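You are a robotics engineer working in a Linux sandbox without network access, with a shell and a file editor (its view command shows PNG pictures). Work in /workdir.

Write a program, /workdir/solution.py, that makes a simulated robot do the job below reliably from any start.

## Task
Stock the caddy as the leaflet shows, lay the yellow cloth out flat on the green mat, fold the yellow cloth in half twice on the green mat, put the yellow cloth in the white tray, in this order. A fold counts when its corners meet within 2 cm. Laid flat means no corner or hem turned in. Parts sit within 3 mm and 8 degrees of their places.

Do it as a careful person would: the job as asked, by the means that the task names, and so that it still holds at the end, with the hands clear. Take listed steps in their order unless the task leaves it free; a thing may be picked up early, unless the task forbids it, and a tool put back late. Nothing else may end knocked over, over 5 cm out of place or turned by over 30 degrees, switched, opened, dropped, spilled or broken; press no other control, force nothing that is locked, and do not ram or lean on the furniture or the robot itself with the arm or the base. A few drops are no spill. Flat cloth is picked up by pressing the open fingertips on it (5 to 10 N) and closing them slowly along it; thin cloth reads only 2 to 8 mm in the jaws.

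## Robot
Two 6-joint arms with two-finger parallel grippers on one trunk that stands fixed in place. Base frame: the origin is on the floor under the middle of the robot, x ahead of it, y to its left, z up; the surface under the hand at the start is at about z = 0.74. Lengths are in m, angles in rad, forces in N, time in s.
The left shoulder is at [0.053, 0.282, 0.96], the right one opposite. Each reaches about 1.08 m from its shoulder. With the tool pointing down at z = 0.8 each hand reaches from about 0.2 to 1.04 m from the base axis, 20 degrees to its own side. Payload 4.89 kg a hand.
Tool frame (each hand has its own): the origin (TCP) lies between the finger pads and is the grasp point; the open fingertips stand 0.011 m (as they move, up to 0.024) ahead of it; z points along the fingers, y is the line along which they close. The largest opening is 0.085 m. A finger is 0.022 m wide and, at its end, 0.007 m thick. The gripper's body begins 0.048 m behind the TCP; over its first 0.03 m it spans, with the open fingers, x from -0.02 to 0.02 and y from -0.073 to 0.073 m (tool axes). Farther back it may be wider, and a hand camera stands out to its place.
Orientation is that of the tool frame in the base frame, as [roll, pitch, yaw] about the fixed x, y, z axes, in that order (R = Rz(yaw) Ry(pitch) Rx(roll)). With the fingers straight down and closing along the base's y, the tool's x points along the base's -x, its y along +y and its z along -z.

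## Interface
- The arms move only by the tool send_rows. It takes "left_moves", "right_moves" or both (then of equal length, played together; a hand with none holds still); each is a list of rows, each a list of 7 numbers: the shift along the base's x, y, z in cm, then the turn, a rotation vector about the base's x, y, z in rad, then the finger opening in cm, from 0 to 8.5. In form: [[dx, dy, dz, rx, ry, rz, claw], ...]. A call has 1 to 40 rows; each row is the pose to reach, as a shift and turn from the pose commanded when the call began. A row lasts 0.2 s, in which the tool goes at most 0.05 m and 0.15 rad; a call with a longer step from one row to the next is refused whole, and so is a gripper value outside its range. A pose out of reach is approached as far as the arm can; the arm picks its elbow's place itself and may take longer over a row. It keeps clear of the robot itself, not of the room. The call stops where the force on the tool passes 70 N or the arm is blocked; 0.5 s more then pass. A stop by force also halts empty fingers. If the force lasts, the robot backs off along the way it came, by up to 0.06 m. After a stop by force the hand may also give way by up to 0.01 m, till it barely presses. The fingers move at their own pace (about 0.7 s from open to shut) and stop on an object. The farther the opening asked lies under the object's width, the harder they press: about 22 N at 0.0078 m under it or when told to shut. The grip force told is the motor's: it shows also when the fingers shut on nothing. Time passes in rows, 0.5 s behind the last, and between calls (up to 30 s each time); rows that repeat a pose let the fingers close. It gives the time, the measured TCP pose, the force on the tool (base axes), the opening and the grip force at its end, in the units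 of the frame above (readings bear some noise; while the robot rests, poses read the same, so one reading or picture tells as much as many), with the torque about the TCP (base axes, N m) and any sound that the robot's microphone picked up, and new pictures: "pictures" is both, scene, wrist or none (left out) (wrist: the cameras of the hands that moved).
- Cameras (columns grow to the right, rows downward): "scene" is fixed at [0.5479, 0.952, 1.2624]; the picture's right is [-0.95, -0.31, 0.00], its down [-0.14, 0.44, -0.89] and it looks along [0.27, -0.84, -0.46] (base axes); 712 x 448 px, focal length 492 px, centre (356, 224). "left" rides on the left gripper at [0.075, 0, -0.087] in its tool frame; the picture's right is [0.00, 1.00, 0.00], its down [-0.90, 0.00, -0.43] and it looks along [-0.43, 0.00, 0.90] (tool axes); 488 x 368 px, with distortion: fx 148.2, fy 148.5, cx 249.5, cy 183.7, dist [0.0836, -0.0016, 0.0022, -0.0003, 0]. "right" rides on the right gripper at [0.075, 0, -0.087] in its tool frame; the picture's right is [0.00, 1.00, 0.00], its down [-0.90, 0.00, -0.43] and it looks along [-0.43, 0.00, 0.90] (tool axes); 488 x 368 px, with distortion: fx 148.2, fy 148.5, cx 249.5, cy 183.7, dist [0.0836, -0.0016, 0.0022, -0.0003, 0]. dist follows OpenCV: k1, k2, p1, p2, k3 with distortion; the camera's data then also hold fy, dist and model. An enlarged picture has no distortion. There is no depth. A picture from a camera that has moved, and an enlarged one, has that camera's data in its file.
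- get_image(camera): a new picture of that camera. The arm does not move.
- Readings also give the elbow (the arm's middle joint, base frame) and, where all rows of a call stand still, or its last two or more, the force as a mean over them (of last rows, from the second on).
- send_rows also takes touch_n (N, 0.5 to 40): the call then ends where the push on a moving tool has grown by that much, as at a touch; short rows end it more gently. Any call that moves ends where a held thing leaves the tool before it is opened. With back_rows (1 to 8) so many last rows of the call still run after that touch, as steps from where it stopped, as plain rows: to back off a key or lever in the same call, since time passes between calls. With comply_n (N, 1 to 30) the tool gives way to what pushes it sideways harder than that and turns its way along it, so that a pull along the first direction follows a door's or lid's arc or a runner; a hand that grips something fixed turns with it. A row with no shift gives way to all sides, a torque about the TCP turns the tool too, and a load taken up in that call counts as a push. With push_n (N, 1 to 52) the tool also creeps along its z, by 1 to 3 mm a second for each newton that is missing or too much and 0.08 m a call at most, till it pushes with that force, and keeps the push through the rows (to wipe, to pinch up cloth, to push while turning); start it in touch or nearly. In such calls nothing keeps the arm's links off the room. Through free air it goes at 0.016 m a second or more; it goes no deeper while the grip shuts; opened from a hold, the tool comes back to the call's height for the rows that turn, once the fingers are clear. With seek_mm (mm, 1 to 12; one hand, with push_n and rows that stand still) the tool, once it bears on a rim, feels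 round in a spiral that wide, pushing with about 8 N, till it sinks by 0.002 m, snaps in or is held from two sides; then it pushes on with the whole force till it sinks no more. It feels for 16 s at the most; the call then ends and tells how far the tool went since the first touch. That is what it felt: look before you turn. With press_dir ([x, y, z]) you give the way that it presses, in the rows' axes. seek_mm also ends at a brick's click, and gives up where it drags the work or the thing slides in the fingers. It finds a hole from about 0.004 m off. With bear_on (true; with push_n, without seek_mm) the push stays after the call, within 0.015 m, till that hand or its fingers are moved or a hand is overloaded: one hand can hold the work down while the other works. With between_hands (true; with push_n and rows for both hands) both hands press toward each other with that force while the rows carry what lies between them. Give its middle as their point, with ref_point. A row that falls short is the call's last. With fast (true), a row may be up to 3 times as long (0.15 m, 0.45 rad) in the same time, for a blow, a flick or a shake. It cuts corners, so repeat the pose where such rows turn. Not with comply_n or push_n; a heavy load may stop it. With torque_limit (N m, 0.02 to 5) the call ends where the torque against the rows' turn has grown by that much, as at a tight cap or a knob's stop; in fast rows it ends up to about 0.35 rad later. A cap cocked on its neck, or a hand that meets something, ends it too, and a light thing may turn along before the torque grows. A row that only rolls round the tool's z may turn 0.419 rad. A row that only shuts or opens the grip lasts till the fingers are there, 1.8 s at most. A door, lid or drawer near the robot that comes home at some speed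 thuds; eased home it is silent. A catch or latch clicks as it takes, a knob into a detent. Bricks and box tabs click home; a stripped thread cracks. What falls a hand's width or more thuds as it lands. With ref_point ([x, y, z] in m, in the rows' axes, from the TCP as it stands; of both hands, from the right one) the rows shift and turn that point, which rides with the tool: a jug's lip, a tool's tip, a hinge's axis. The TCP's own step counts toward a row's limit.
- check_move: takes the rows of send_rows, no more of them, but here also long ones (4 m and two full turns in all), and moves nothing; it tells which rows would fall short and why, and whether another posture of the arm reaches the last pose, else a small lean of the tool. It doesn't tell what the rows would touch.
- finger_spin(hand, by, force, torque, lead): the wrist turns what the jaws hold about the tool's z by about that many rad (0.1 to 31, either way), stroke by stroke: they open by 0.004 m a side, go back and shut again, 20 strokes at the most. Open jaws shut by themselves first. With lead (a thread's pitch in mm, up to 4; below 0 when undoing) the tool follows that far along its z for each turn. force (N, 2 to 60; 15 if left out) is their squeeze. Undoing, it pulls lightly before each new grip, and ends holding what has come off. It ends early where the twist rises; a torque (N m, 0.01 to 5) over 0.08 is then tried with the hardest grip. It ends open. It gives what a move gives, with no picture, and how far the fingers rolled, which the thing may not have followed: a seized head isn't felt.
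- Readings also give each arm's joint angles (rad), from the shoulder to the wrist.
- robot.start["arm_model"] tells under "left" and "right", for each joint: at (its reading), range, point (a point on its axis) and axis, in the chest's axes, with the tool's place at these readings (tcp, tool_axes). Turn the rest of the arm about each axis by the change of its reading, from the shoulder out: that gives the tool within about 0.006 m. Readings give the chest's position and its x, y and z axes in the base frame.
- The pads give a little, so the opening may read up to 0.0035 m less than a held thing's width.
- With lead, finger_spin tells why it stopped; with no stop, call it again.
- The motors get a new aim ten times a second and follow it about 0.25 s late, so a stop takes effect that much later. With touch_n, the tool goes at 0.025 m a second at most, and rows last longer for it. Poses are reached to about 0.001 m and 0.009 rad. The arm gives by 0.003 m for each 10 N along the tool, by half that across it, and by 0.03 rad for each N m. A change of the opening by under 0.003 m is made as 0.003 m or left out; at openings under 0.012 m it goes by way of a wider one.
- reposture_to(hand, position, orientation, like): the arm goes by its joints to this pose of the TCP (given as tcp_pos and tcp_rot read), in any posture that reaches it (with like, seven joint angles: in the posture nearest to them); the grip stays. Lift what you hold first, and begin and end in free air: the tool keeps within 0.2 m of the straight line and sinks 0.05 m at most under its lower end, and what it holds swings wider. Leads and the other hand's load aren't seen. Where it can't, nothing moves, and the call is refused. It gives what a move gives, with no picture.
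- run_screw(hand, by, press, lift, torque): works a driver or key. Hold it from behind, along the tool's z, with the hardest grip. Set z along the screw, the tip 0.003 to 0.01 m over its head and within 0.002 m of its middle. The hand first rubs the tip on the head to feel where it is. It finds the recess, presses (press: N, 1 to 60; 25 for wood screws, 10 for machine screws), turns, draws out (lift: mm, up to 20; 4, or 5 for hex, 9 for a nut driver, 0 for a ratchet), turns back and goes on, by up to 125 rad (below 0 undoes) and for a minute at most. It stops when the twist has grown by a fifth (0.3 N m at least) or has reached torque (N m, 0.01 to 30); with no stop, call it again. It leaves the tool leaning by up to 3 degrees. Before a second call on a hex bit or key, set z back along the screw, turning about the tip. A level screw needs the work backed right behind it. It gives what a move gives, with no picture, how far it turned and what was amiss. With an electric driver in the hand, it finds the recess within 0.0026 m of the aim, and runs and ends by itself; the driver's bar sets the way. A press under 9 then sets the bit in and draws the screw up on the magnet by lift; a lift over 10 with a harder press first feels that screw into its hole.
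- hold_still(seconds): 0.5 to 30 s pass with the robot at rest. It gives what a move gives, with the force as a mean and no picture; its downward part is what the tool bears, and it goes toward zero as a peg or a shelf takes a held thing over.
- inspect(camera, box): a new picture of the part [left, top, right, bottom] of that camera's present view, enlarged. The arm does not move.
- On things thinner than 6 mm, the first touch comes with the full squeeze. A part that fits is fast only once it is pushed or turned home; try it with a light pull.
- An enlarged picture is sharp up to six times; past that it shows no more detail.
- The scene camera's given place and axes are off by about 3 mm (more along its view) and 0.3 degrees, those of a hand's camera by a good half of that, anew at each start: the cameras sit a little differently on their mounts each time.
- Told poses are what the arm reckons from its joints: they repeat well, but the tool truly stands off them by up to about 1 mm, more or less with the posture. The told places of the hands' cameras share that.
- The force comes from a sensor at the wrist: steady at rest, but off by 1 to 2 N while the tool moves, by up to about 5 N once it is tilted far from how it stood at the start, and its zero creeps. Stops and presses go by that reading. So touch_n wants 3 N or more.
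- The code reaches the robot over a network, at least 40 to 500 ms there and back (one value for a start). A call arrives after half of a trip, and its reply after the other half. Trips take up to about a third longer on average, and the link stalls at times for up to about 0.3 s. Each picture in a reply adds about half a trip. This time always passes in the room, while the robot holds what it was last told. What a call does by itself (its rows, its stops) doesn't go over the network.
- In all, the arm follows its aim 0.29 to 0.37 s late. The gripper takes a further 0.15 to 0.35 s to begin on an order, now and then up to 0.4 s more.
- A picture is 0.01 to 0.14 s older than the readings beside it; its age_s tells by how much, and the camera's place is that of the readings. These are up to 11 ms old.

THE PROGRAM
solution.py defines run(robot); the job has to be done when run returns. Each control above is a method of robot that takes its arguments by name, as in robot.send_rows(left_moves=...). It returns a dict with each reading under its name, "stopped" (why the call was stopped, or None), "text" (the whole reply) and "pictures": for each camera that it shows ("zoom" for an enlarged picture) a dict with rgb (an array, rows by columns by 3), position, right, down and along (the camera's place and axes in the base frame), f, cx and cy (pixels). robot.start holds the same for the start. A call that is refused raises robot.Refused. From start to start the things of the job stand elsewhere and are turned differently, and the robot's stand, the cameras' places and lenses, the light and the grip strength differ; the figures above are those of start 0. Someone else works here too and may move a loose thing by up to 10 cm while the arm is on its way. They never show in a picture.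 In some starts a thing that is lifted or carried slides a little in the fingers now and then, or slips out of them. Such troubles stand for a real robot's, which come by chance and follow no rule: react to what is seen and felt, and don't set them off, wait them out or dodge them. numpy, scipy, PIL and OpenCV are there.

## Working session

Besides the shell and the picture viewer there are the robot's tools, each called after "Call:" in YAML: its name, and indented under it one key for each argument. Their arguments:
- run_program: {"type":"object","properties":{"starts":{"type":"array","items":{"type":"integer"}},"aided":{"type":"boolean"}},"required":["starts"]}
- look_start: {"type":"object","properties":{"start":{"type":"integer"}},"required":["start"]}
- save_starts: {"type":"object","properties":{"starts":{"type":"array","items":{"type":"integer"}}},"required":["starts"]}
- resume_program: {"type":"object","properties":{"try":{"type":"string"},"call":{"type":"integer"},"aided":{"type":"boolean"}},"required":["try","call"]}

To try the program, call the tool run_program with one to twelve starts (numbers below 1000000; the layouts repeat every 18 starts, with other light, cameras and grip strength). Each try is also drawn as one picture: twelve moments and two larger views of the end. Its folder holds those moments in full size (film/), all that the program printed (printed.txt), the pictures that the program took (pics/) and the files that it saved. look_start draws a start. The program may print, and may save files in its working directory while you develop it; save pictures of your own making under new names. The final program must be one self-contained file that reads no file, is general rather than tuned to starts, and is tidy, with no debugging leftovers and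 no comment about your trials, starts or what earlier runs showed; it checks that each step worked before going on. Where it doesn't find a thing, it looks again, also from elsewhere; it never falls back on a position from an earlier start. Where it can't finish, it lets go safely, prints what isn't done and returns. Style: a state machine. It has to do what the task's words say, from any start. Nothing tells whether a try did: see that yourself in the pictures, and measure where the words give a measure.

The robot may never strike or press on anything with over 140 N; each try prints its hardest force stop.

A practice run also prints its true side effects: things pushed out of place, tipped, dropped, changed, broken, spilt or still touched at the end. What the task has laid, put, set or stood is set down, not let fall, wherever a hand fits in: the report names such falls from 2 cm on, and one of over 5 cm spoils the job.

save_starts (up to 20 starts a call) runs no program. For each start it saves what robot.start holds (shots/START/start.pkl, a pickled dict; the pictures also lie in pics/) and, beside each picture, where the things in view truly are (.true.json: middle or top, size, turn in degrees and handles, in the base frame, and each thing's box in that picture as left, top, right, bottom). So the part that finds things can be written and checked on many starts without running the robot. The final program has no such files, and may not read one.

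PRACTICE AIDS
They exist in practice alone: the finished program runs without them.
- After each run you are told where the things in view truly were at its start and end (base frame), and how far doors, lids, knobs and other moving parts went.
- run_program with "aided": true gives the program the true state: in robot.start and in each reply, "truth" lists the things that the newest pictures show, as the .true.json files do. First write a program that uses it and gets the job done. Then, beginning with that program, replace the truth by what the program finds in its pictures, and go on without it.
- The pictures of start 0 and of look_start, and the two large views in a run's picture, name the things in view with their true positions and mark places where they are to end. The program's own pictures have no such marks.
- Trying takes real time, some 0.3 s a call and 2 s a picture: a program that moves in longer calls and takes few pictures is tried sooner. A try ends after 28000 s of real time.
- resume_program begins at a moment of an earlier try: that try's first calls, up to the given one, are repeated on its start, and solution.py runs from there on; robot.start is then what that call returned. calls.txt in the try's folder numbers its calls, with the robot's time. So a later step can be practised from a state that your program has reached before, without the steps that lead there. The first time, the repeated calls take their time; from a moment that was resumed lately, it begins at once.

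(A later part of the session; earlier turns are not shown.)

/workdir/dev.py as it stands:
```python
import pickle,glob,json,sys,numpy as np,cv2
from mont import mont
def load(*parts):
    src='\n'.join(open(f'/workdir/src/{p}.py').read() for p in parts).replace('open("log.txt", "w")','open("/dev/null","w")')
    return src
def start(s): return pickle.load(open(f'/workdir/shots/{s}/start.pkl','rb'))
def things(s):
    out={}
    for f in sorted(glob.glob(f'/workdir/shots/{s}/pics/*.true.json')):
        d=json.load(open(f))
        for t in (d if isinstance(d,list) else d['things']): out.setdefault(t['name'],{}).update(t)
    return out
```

```bash
cd /workdir && cat src/base.py src/colour.py; cat tmp/top.py; cat src/clear.py src/exp24.py
```

```text
import copy
import itertools
import math
import pickle, time  #dbg

import cv2
import numpy as np
from scipy import ndimage, optimize
from scipy.spatial.transform import Rotation

HANDS = ("left", "right")
SIDES = {"left": 1, "right": -1}
TABLE_Z = 0.74
OPEN = 0.085
TIP = 0.0235            # the fingertips stand this far ahead of the TCP when nearly shut
CAMERA_IN_TOOL = np.array([0.075, 0.0, -0.087])
UP = np.array([0.0, 0.0, 1.0])
DOWN = [0, 0, -1]
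QUARTER = math.pi / 2


_log = open("log.txt", "w")  #dbg
def log(*a):  #dbg
    with np.printoptions(precision=4, suppress=True, linewidth=200):  #dbg
        print(*[round(float(x), 4) if isinstance(x, (float, np.floating)) else x for x in a], file=_log, flush=True)  #dbg
class Failure(Exception):
    """A step could not be done."""


# ---------------------------------------------------------------- geometry

def vec(*values):
    return np.array(values, float)


def at(xy, z):
    return vec(xy[0], xy[1], z)


def length(v):
    return float(np.linalg.norm(v))


def unit(v):
    return np.asarray(v, float) / max(length(v), 1e-9)


def heading(angle):
    return vec(math.cos(angle), math.sin(angle))


def bearing(v):
    return math.atan2(v[1], v[0])


def across(v):
    return vec(-v[1], v[0])


def wrap(angle, period=2 * math.pi):
    return (angle + period / 2) % period - period / 2


def turn(rotvec):
    return Rotation.from_rotvec(np.asarray(rotvec, float)).as_matrix()


def turn_between(a, b):
    return Rotation.from_matrix(b @ a.T).as_rotvec()


def box_points(low, high, *levels):
    return np.array([(x, y, z) for x in (low[0], high[0]) for y in (low[1], high[1]) for z in levels])


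def plan_grid(low, high, z, cell):
    xs, ys = (np.arange(a, b, cell) for a, b in zip(low, high))
    return np.stack([*np.meshgrid(xs, ys, indexing="ij"), np.full((len(xs), len(ys)), z)], -1)


def tool(yaw=0.0, pitch=0.0):
    """Fingers down, closing across the heading `yaw` and leaning toward it by `pitch`."""
    return turn([0, 0, yaw]) @ turn([0, -pitch, 0]) @ np.diag([-1.0, 1.0, -1.0])


def leaned(rot, toward, angle):
    """The orientation `rot` with its fingers swung toward a level direction."""
    return turn(angle * unit(vec(toward[1], -toward[0], 0))) @ rot


def resting_place(hand):
    return vec(0.55, SIDES[hand] * 0.4, 1.0)


def fingertip(opening):
    """How far the fingertips stand ahead of the TCP at an opening."""
    return 0.024 - 0.057 + math.sqrt(0.057 ** 2 - (opening / 2 - 0.007) ** 2)


def finger_hull(opening):
    """Points on one finger and its links, in the tool frame."""
    half, tip = opening / 2, fingertip(opening)
    side = [(half, tip, 0.011), (half + 0.007, tip, 0.011), (half + 0.013, tip - 0.008, 0.011),
            (half + 0.014, tip - 0.02, 0.011), (half + 0.016, tip - 0.036, 0.014), (half + 0.03, tip - 0.044, 0.012),
            (half + 0.031, tip - 0.054, 0.012), (0.067, -0.068, 0.012), (half + 0.004, tip - 0.042, 0.02)]
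    return np.array([(s * x, y, z) for y, z, x in side for s in (-1, 0, 1)])


def hand_hull(opening):
    """Points on the fingers, the palm, the box beside it and the camera, in the tool frame."""
    finger = finger_hull(opening)
    finger = np.vstack([finger, (finger[3:-3] + finger[6:]) / 2])
    faces = (((-0.02, -0.035), (0.02, 0.035), -0.048), ((-0.035, -0.015), (0.035, 0.015), -0.062),
             ((-0.014, -0.069), (0.014, 0.069), -0.066), ((-0.058, -0.017), (-0.04, 0.017), -0.078),
             ((0.062, -0.014), (0.09, 0.014), -0.078), ((0.08, -0.014), (0.099, 0.014), -0.1))
    body = [(x, y, z) for low, high, z in faces
            for x, y in itertools.product(*(np.linspace(a, b, 2 + int((b - a) / 0.016)) for a, b in zip(low, high)))]
    return np.vstack([finger, finger * (1, -1, 1), body])


# ---------------------------------------------------------------- pictures

class View:
    """A picture with its camera's geometry."""

    def __init__(self, picture):
        self.rgb = picture.get("rgb")
        self.position = vec(*picture["position"])
        self.axes = np.array([picture["right"], picture["down"], picture["along"]], float)
        self.focal = vec(picture["f"], picture.get("fy", picture["f"]))
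        self.centre = vec(picture["cx"], picture["cy"])
        self.dist = picture.get("dist")

    def pixels(self, points):
        local = (np.asarray(points, float) - self.position) @ self.axes.T
        xy = local[..., :2] / np.maximum(local[..., 2:], 1e-3)
        if self.dist is not None:
            k1, k2, p1, p2 = self.dist[:4]
            xy = np.clip(xy, -3, 3)
            x, y = xy[..., 0], xy[..., 1]
            r2 = x * x + y * y
            gain = 1 + k1 * r2 + k2 * r2 * r2
            xy = np.stack([x * gain + 2 * p1 * x * y + p2 * (r2 + 2 * x * x),
                           y * gain + p1 * (r2 + 2 * y * y) + 2 * p2 * x * y], -1)
        return xy * self.focal + self.centre - 0.5

    def rays(self, pixels):
        xy = (np.asarray(pixels, float) + 0.5 - self.centre) / self.focal
        if self.dist is not None:
            xy = cv2.undistortPoints(xy.reshape(-1, 1, 2), np.eye(3), vec(*self.dist)).reshape(xy.shape)
        return np.concatenate([xy, np.ones_like(xy[..., :1])], -1) @ self.axes

    def on_level(self, pixels, z):
        rays = self.rays(pixels)
        return self.position + rays * ((z - self.position[2]) / np.minimum(rays[..., 2:], -1e-3))

    def sample(self, points, layer=None):
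        """The picture, or a layer drawn from it, at a grid of points; zero where they lie outside it."""
        uv = self.pixels(points).astype(np.float32)
        return cv2.remap(self.rgb if layer is None else layer, uv[..., 0], uv[..., 1], cv2.INTER_LINEAR)

    def shifted(self, error):
        """This view from a camera that is off by a shift and a turn, both in its own axes."""
        view = copy.copy(self)
        view.position, view.axes = self.position + error[:3] @ self.axes, turn(error[3:]).T @ self.axes
        return view


class Chart:
    """A picture redrawn as a plan of one level: rows run along x, columns along y."""

    def __init__(self, view, low, high, z, cell=0.001):
        self.low, self.cell = vec(*low), cell
        self.points = plan_grid(low, high, z, cell)
        self.rgb = view.sample(self.points)

    def outline(self, mask):
        """The outer edge of the largest patch of `mask`, as points of the base frame."""
        contours, _ = cv2.findContours(mask.astype(np.uint8), cv2.RETR_EXTERNAL, cv2.CHAIN_APPROX_NONE)
        if not contours:
            return None
        return self.low + max(contours, key=cv2.contourArea)[:, 0, ::-1] * self.cell


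# ---------------------------------------------------------------- the robot

class Rig:
    """The robot, moved by absolute poses."""

    UPPER_ARM, FOREARM, WRIST_SIDE, WRIST_LINK, WRIST_TO_TCP = 0.425, 0.392, 0.134, 0.1, 0.242

    def __init__(self, robot):
        self.robot = robot
        self.last = robot.start
        self.grip = {h: min(OPEN, self.width(h)) for h in HANDS}
        chest = vec(*robot.start["chest position"])
        self.shoulder = {h: chest + robot.start["arm_model"][h]["point"][0] for h in HANDS}
        self.ranges = {h: np.delete(robot.start["arm_model"][h]["range"], 2, 0) for h in HANDS}
        self.lens = {h: View(robot.start["pictures"][h]) for h in HANDS}
        self.mount = {h: self.lens[h].axes @ self.rot(h) for h in HANDS}
        self.error = {h: np.zeros(6) for h in HANDS}
        self.palette = {h: Palette() for h in HANDS}
        for h in HANDS:  #dbg
            try: self.palette[h].learn(self.lens[h], SIDES[h])  #dbg
            except Exception: pass  #dbg
        self.scene = View(robot.start["pictures"]["scene"])  #dbg
        self.calls, self.truth = 0, robot.start.get("truth")  #dbg

    def pos(self, hand):
        return vec(*self.last[hand + "_tcp_pos"])

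    def rot(self, hand):
        return Rotation.from_euler("xyz", self.last[hand + "_tcp_rot"]).as_matrix()

    def width(self, hand):
        return self.last[hand + "_grip_width"]

    def force(self, hand):
        return vec(*self.last[hand + "_contact_force"])

    def wrist(self, hand, pos, rot):
        """For a pose: the forearm's end as seen from the shoulder, the arm's swing and the link that follows."""
        side = -SIDES[hand]
        centre = pos - self.WRIST_TO_TCP * rot[:, 2] - self.shoulder[hand]
        swing = bearing(centre) - math.asin(side * self.WRIST_SIDE / max(length(centre[:2]), 0.15))
        normal = at(across(heading(swing)), 0)
        link = unit(np.cross(rot[:, 2], normal))
        return centre - self.WRIST_LINK * link - side * self.WRIST_SIDE * normal, swing, link

    def joints(self, hand, pos, rot):
        """The six joint angles for a pose, in the posture that the arm starts in; None out of reach."""
        wrist, swing, link = self.wrist(hand, pos, rot)
        side, ahead, normal = -SIDES[hand], at(heading(swing), 0), at(across(heading(swing)), 0)
        a, b, span = self.UPPER_ARM, self.FOREARM, length(wrist)
        if not 0.1 < span < a + b - 0.008:
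            return None
        elbow = math.acos((span ** 2 - a * a - b * b) / (2 * a * b))
        lift = math.atan2(wrist @ ahead, wrist[2]) - math.atan2(b * math.sin(elbow), a + b * math.cos(elbow))
        return vec(swing, lift, elbow, lift + elbow + math.atan2(link[2], link @ ahead),
                   math.acos(side * rot[:, 2] @ normal), math.atan2(rot[:, 1] @ link, -rot[:, 0] @ link))

    def reaches(self, hand, pos, rot):
        angles = self.joints(hand, pos, rot)
        low, high = self.ranges[hand].T
        return angles is not None and bool(np.all((angles > low + 0.05) & (angles < high - 0.05)))

    def within_reach(self, hand, pos, rot):
        """The orientation nearest to `rot`, leaning outward, in which the hand reaches `pos`."""
        outward = (pos - self.shoulder[hand])[:2]
        for angle in np.arange(0, 1.0, 0.02):
            if self.reaches(hand, pos, leaned(rot, outward, angle)):
                return leaned(rot, outward, angle)
        return rot

    def move(self, step=0.045, swing=0.13, grip_step=1.0, hold=0, **options):
        """Takes left= and right= lists of (position, orientation, opening); None keeps a value."""
        ways = {h: options.pop(h) for h in HANDS if h in options}
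        now = {h: (self.pos(h), self.rot(h), self.grip[h]) for h in ways}
        base = dict(now)
        path = {h: [] for h in ways}
        for goals in zip(*ways.values()):
            goal = {h: tuple(a if b is None else b for a, b in zip(now[h], g)) for h, g in zip(ways, goals)}
            spin = {h: turn_between(now[h][1], goal[h][1]) for h in ways}
            count = max(1, *(math.ceil(max(length(goal[h][0] - now[h][0]) / step, length(spin[h]) / swing,
                                           abs(goal[h][2] - now[h][2]) / grip_step) - 1e-6) for h in ways))
            for h in ways:
                (p, r, g), (p1, _, g1) = now[h], goal[h]
                path[h] += [(p + t * (p1 - p), turn(t * spin[h]) @ r, g + t * (g1 - g))
                            for t in np.arange(1, count + 1) / count]
            now = goal
        for h in ways:
            path[h] += path[h][-1:] * hold
        for first in range(0, len(path[next(iter(ways))]), 40):
            rows = {}
            for h in ways:
                part = path[h][first:first + 40]
                rows[h + "_moves"] = [[*map(float, 100 * (p - base[h][0])), *map(float, turn_between(base[h][1], r)),
                                       float(np.clip(100 * g, 0, 100 * OPEN))] for p, r, g in part]
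                base[h], self.grip[h] = part[-1], part[-1][2]
            self.last = self.robot.send_rows(**rows, **options)
            self.note(ways)  #dbg
            if self.last["stopped"]:
                break
        return self.last["stopped"]

    def note(self, hands):  #dbg
        self.calls += 1; L = self.last  #dbg
        extra = [l[:150] for l in L["text"].split("\n") if not l.startswith(("left_", "right_", "chest", "time", "left joints", "right joints"))]  #dbg
        log(f"  #{self.calls} t={L['time']}", *[f"{h[0]}:{L[h+'_tcp_pos']} F{L[h+'_contact_force']} w{L[h+'_grip_width']} g{L[h+'_finger_force']}" for h in hands], *extra)  #dbg

    def learn_colours(self):
        self.move(**{h: [(vec(0.68, SIDES[h] * 0.32, 1.02), tool(), OPEN)] for h in HANDS}, hold=1, pictures="wrist")
        for hand, side in SIDES.items():
            self.palette[hand].learn(View(self.last["pictures"][hand]), side)

    def camera(self, hand):
        """The hand's camera as it stands, without a picture."""
        pos, rot = self.pos(hand), self.rot(hand)
        lens, axes = self.lens[hand], self.mount[hand] @ rot.T
        return View(dict(position=pos + rot @ CAMERA_IN_TOOL, right=axes[0], down=axes[1], along=axes[2],
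                         f=lens.focal[0], fy=lens.focal[1], cx=lens.centre[0], cy=lens.centre[1], dist=lens.dist))

    def zoom(self, camera, points, tag=""):
        """An enlarged picture that holds the given points, with its pixels sorted by colour."""
        view = self.scene if camera == "scene" else self.camera(camera)
        size = vec(*(self.scene if camera == "scene" else self.lens[camera]).rgb.shape[1::-1])
        uv = np.clip(view.pixels(points).reshape(-1, 2), 0, size)
        middle = (uv.min(0) + uv.max(0)) / 2
        half = size / 2 * np.clip((np.ptp(uv, axis=0) / size).max(), 1 / 6, 1)
        middle = np.clip(middle, half, size - half)
        reply = self.robot.inspect(camera=camera, box=[int(round(v)) for v in (*(middle - half), *(middle + half))])
        self.calls += 1; self.truth = reply.get("truth")  #dbg
        pickle.dump(dict(pic=reply["pictures"]["zoom"], truth=self.truth, camera=camera, error=self.error.get(camera), last={k: v for k, v in self.last.items() if k not in ("pictures", "truth")}), open(f"z{self.calls:03d}_{tag}.pkl", "wb"))  #dbg
        log(f"  #{self.calls} zoom {camera} {tag}")  #dbg
        if camera == "scene": return None  #dbg
        view = View(reply["pictures"]["zoom"]).shifted(self.error[camera])
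        view.clear = np.ones(view.rgb.shape[:2], np.float32)
        for side in (1, -1):
            finger = finger_hull(self.width(camera)) * (1.15, side, 1)
            outline = view.pixels(self.pos(camera) + finger[finger[:, 2] > -0.06] @ self.rot(camera).T)
            cv2.fillConvexPoly(view.clear, cv2.convexHull(np.int32(outline)), 0)
        view.clear = cv2.erode(view.clear, np.ones((7, 7)))
        view.shares = {name: share * view.clear for name, share in self.palette[camera].shares(view.rgb).items()}
        return view
def true_thing(rig, name):  #dbg
    return next((t for t in rig.truth or [] if t["name"] == name), None)  #dbg


# ---------------------------------------------------------------- colours

class Palette:
    """Sorts a camera's pixels by their tint against the bare bench. Gloss may wash a tint out."""

    # log red/green, log blue/green, log brightness; palest part of the tint; spread of the hue, of the brightness
    TINTS = {
        "bench": (0.0, 0.01, -0.2, 1, 0.06, 0.35), "floor": (-0.08, 0.12, -0.7, 0.3, 0.07, 0.3),
        "white": (-0.05, 0.1, 0.27, 0.8, 0.05, 0.1), "black": (-0.01, 0.03, -1.8, 1, 0.13, 0.45),
        "mat": (-0.47, -0.06, -0.45, 0.6, 0.045, 0.35), "green": (-0.62, -0.36, -0.75, 0.38, 0.055, 0.45),
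        "orange": (0.65, -0.6, -0.6, 0.5, 0.09, 0.5), "red": (0.92, -0.05, -0.85, 0.5, 0.07, 0.5),
        "blue": (-0.52, 0.66, -0.75, 0.45, 0.09, 0.5), "yellow": (0.07, -0.82, -0.4, 0.4, 0.07, 0.5),
        "pink": (0.38, 0.18, -0.45, 0.6, 0.06, 0.4), "purple": (0.35, 0.68, -0.8, 0.4, 0.06, 0.45),
    }

    def __init__(self):
        self.bench = None

    def learn(self, view, side):
        """Takes the bench's colour from the front of it, on one side of the mat."""
        ys = sorted((0.23 * side, 0.55 * side))
        pixels = Chart(view, (0.66, ys[0]), (0.86, ys[1]), TABLE_Z, 0.003).rgb.reshape(-1, 3)
        pale = pixels.min(1) > np.maximum(0.5 * pixels.max(1), 45)
        self.bench = np.median(pixels[pale], 0).astype(np.float32)
        log('PALETTE', side, self.bench, pale.mean())  #dbg

    def tint(self, rgb):
        shade = np.log((rgb.astype(np.float32) + 8) / (self.bench + 8))
        return np.stack([shade[..., 0] - shade[..., 1], shade[..., 2] - shade[..., 1], shade.mean(-1)], -1)

    def shares(self, rgb):
        """For each colour, how likely each pixel is to be of it."""
        red, blue, light = cv2.split(self.tint(rgb))
        odds = {}
        for name, (r, b, level, palest, hue_spread, spread) in self.TINTS.items():
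            part = np.clip((red * r + blue * b) / (r * r + b * b), palest, 1.1)
            miss = ((red - part * r) ** 2 + (blue - part * b) ** 2) / hue_spread ** 2 + ((light - level) / spread) ** 2
            odds[name] = np.exp(-0.5 * miss)
        total = sum(odds.values()) + 1e-6
        return {name: value / total for name, value in odds.items()}
import sys; sys.path.insert(0,'.')
import dev,glob,pickle
exec(dev.load('base','colour','sight'))
exec(open('tmp/lib.py').read())
g=rig_of(0); tag=sys.argv[2]
def inset(o,K,n,a):
    depth,run=np.arange(0,0.045,0.0005),np.arange(0.02,0.055,0.001)
    best=[]
    for slant in np.arange(-0.24,0.25,0.04):
        p=K-(depth[:,None,None]+slant*(run[None,:,None]-0.02))*n-run[None,:,None]*a
        L=ndimage.map_coordinates(o.light,((p-o.chart.low)/o.chart.cell).transpose(2,0,1),order=1)
        best.append(ndimage.gaussian_filter1d(L.mean(1),1.5,order=1)*2)
    best=np.array(best); return best.max(0),best.argmax(0)
ims=[]
for run in sys.argv[1].split(','):
  for f in sorted(glob.glob(f'runs/{run}_start*/z*_{tag}.pkl')):
    d=pickle.load(open(f,'rb')); h=d['camera']
    v=mk(g,f); c=tr(v,'yellow cloth')
    p=np.array(c['own_corners']); gap=max(length(a-b) for a in p for b in p)
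    m=np.array(c.get('middle') or c.get('centre'))[:2]
    o=Outline(Chart(v,m-0.14,m+0.14,MAT_Z+0.005),g.palette[h]); s=Sheet(o)
    key,ku,kv=((-1,1),(-1,-1),(1,1)) if tag=='tray' else ((1,1),(-1,1),(1,-1))
    K=s.corner[key]; u,w=unit(K-s.corner[ku]),unit(K-s.corner[kv])
    p=p[np.argsort(p[:,2],kind='stable')]
    im=cv2.resize(v.sample(np.concatenate([K-np.arange(-0.015,0.075,0.0005)[:,None,None]*u-np.arange(-0.015,0.075,0.0005)[None,:,None]*w,np.full((180,180,1),MAT_Z+0.005)],-1))[:,:,::-1],(180,180))
    pl=np.zeros((180,70,3),np.uint8); out=[]
    for n,a,col in ((u,w,(0,255,0)),(w,u,(255,128,0))):
        r,k=inset(o,K,n,a)
        cv2.polylines(pl,[np.int32(np.c_[10+np.clip(r,-0.01,0.06)*1000,30+np.arange(90)])],False,col)
        peaks=[i for i in range(6,88) if r[i]==r[max(i-3,0):i+4].max() and r[i]>0.012]
        out.append(' '.join('%d:%.3f'%(i/2,r[i]) for i in peaks))
    for q in p: cv2.circle(im,(int(30+(K-q[:2])@w*2000),int(30+(K-q[:2])@u*2000)),2,(0,0,255),-1)
    print(f[5:].replace('start','').ljust(24),'gap %3d'%(gap*1000),'true u',np.round((K-p[:,:2])@u*1000).astype(int),'v',np.round((K-p[:,:2])@w*1000).astype(int),'| u',out[0],'| v',out[1])
    cv2.putText(im,f[5:16].replace('start','')+' %d'%(gap*1000),(60,170),0,0.45,(255,0,0),1); ims.append(np.hstack([im,pl]))
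dev.mont(ims,'tmp/m.png',6,1.0)


def clear_items(rig):
    rig.move(left=[(vec(0.7, 0.2, 1.1), tool(), OPEN)])
    rig.zoom('left', box_points((0.5, -0.3), (1.1, 0.7), 0.74))
    T = {t['name']: t for t in rig.robot.start['truth']}; T.update({t['name']: t for t in rig.truth})
    my = T['green mat']['top'][1]; mx = T['green mat']['top'][0]
    things = [t for n, t in T.items() if n.split()[-1] in ('blower', 'dropper', 'tube', 'loupe', 'pack', 'tub', 'brush')]
    P = lambda t: np.array(t.get('middle') or t.get('centre'))
    k = 0
    for t in sorted(things, key=lambda t: -P(t)[2]):
        p = P(t)
        if p[1] > my + 0.31: continue
        others = np.array([P(o)[:2] for o in things if o is not t and not o.get('gone')])
        yaw = max(np.arange(-1.5, 1.6, 0.25), key=lambda y: min(np.linalg.norm(others - (p[:2] + s * d * across(heading(y))), axis=1).min() for s in (1, -1) for d in (0.04, 0.06)))
        z = max(p[2] + 0.005, 2 * p[2] - 0.74 - 0.04); goal = vec(mx - 0.17 + 0.09 * (k % 3), my + 0.72 + 0.1 * (k // 3)); k += 1; t['gone'] = True
        rig.move(left=[(at(p, 0.95), tool(yaw), 0.075), (at(p, z), None, None), (None, None, 0)], hold=1)
        rig.move(left=[(at(p, z + 0.14), None, None), (at(goal, z + 0.14), tool(), None), (at(goal, z + 0.002), None, None), (None, None, 0.075), (at(goal, 0.95), None, None)])
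    rig.move(left=[(vec(0.7, 0.2, 1.05), tool(), OPEN)])


def run(robot):
    rig = Rig(robot)
    job = ClothWork(rig)
    rig.learn_colours(); clear_items(rig)
    try:
        print(carry_out(job, robot.Refused))
    except Exception as e:
        import traceback; log(traceback.format_exc()); print(repr(e)[:200])
```

```bash
cd /workdir && cp -r src tmp/src_051 && python3 tmp/top.py 046,050,051 tray; cat tmp/lib.py; cat tmp/sub.py; cat tmp/lay.py
```

```text
046_12/z204_tray.pkl     gap  13 true u [ 3  1  5 13] v [ 3  4 11 10] | u 11:0.031 | v 7:0.054
046_14/z239_tray.pkl     gap  15 true u [-1 -1  2 10] v [-1  2 10  9] | u 10:0.054 19:0.015 | v 10:0.131
046_3/z337_tray.pkl      gap   9 true u [10  4  2  6] v [2 3 6 6] | u  | v 4:0.115 16:0.012 26:0.014 40:0.012
046_5/z347_tray.pkl      gap  10 true u [ 6 -1  1  6] v [ 5  7 11 10] | u  | v 5:0.121
046_7/z233_tray.pkl      gap  16 true u [ 3  2 -1 10] v [ 2  3 10 13] | u  | v 7:0.050
046_9/z236_tray.pkl      gap  24 true u [ 1  3  2 22] v [ 1  3  8 15] | u 19:0.017 22:0.016 | v 5:0.069 15:0.050
050_31/z238_tray.pkl     gap  20 true u [ 3 20  8 10] v [ 3 13 12  9] | u  | v 7:0.036
050_33/z249_tray.pkl     gap  19 true u [-2 -1 -1 15] v [2 2 6 6] | u 12:0.040 | v 4:0.052 13:0.013
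050_34/z245_tray.pkl     gap  18 true u [-2  1 -3 15] v [0 0 6 4] | u 13:0.024 | v 5:0.094
050_34/z445_tray.pkl     gap  17 true u [ 3  7 -1 17] v [0 0 4 3] | u 16:0.029 | v 3:0.056
050_35/z237_tray.pkl     gap  18 true u [ 4  7 -1 17] v [2 4 3 4] | u  | v 
050_41/z254_tray.pkl     gap 137 true u [  3  13  14 121] v [10  2  3 93] | u 10:0.064 | v 3:0.022
050_42/z216_tray.pkl     gap  39 true u [36 30  1 17] v [-2 17 10 15] | u 17:0.014 | v 16:0.091 21:0.113
050_44/z232_tray.pkl     gap  19 true u [ 4  6  5 23] v [3 5 4 4] | u 18:0.035 | v 
050_46/z229_tray.pkl     gap   9 true u [ 2 -1  6  2] v [2 4 2 3] | u  | v 
051_32/z370_tray.pkl     gap  12 true u [ 2  4  0 12] v [3 5 1 1] | u 9:0.069 30:0.014 34:0.015 36:0.016 | v 6:0.028 10:0.020 15:0.013 19:0.016 23:0.013 29:0.013 33:0.014 40:0.017
051_43/z408_tray.pkl     gap  37 true u [ 1 16  9 35] v [20  5  7 12] | u 5:0.067 26:0.057 | v 4:0.075 10:0.094
051_45/z503_tray.pkl     gap  19 true u [ 3  5  3 20] v [0 3 6 8] | u 14:0.038 | v 8:0.083 14:0.025
051_52/z540_tray.pkl     gap  13 true u [ 7  3 12  9] v [2 6 5 6] | u 7:0.030 | v 5:0.055
051_53/z441_tray.pkl     gap  26 true u [ 3  7  4 25] v [2 6 6 6] | u 18:0.066 | v 9:0.278 33:0.012
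051_54/z514_tray.pkl     gap  10 true u [ 4  1  5 11] v [5 6 3 5] | u 6:0.064 | v 3:0.113 10:0.035
051_56/z733_tray.pkl     gap  20 true u [12 12  2 16] v [2 4 3 5] | u 9:0.107 | v 
051_59/z474_tray.pkl     gap  11 true u [ 4  3  2 11] v [6 8 0 2] | u 9:0.083 | v 
051_60/z439_tray.pkl     gap  21 true u [ 3  6  3 23] v [5 6 5 3] | u 19:0.072 | v 6:0.019
051_64/z472_tray.pkl     gap  17 true u [11 14  3 19] v [3 6 4 2] | u 15:0.053 | v 6:0.021 9:0.021
def mk(g,f):
    d=pickle.load(open(f,'rb')); h=d['camera']; e=d.get('error'); v=View(d['pic']).shifted(np.zeros(6) if e is None else e); g.last=d['last']; v.truth=d['truth']
    v.clear=np.ones(v.rgb.shape[:2],np.float32)
    for side in (1, -1):
        finger = finger_hull(g.width(h)) * (1.15, side, 1)
        outline = v.pixels(g.pos(h) + finger[finger[:, 2] > -0.06] @ g.rot(h).T)
        cv2.fillConvexPoly(v.clear, cv2.convexHull(np.int32(outline)), 0)
    v.clear = cv2.erode(v.clear, np.ones((7, 7)))
    v.shares={k:x*v.clear for k,x in g.palette[h].shares(v.rgb).items()}; v.hand=h; return v
def rig_of(s):
    class R: start=dev.start(s)
    return Rig(R())
def tr(v,name): return next((t for t in v.truth or [] if t['name']==name),None)
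def sub(f,a,b):
    f='src/'+f+'.py'; s=open(f).read(); assert s.count(a)==1,(f,a,s.count(a)); open(f,'w').write(s.replace(a,b))
import sys,glob,pickle,numpy as np
np.set_printoptions(precision=0,suppress=True,linewidth=220,floatmode='fixed')
def cloth(f):
    t=[t for t in pickle.load(open(f,'rb'))['truth'] or [] if t['name']=='yellow cloth']
    return t[0] if t else None
A=[]
for run in sys.argv[1].split(','):
  for d in sorted(glob.glob(f'runs/{run}_start*')):
    fs=sorted(glob.glob(d+'/z*.pkl'),key=lambda f:int(f.split('/')[-1][1:].split('_')[0]))
    def last(tag):
        L=[f for f in fs if f.endswith('_'+tag+'.pkl')]; return cloth(L[-1]) if L else None
    cs=[last(t) for t in ('fold2','towgrip','tray')]
    if not all(cs): continue
    order=np.argsort(np.array(cs[0]['own_corners'])[:,2],kind='stable'); row=[]
    for c in cs:
        p=np.array(c['own_corners'])[order][:,:2]; m=np.array(c.get('middle') or c.get('centre'))[:2]
        u=p.mean(0)-m; a=np.arctan2(u[1],u[0])-np.pi/4; R=np.array([[np.cos(a),-np.sin(a)],[np.sin(a),np.cos(a)]])
        row.append(((p[1:]-p[0])@R*1000).ravel())
    A.append(row); print(d[5:].ljust(12),*row)
A=np.array(A); print('mean',*A.mean(0)); print('std',*A.std(0))
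```

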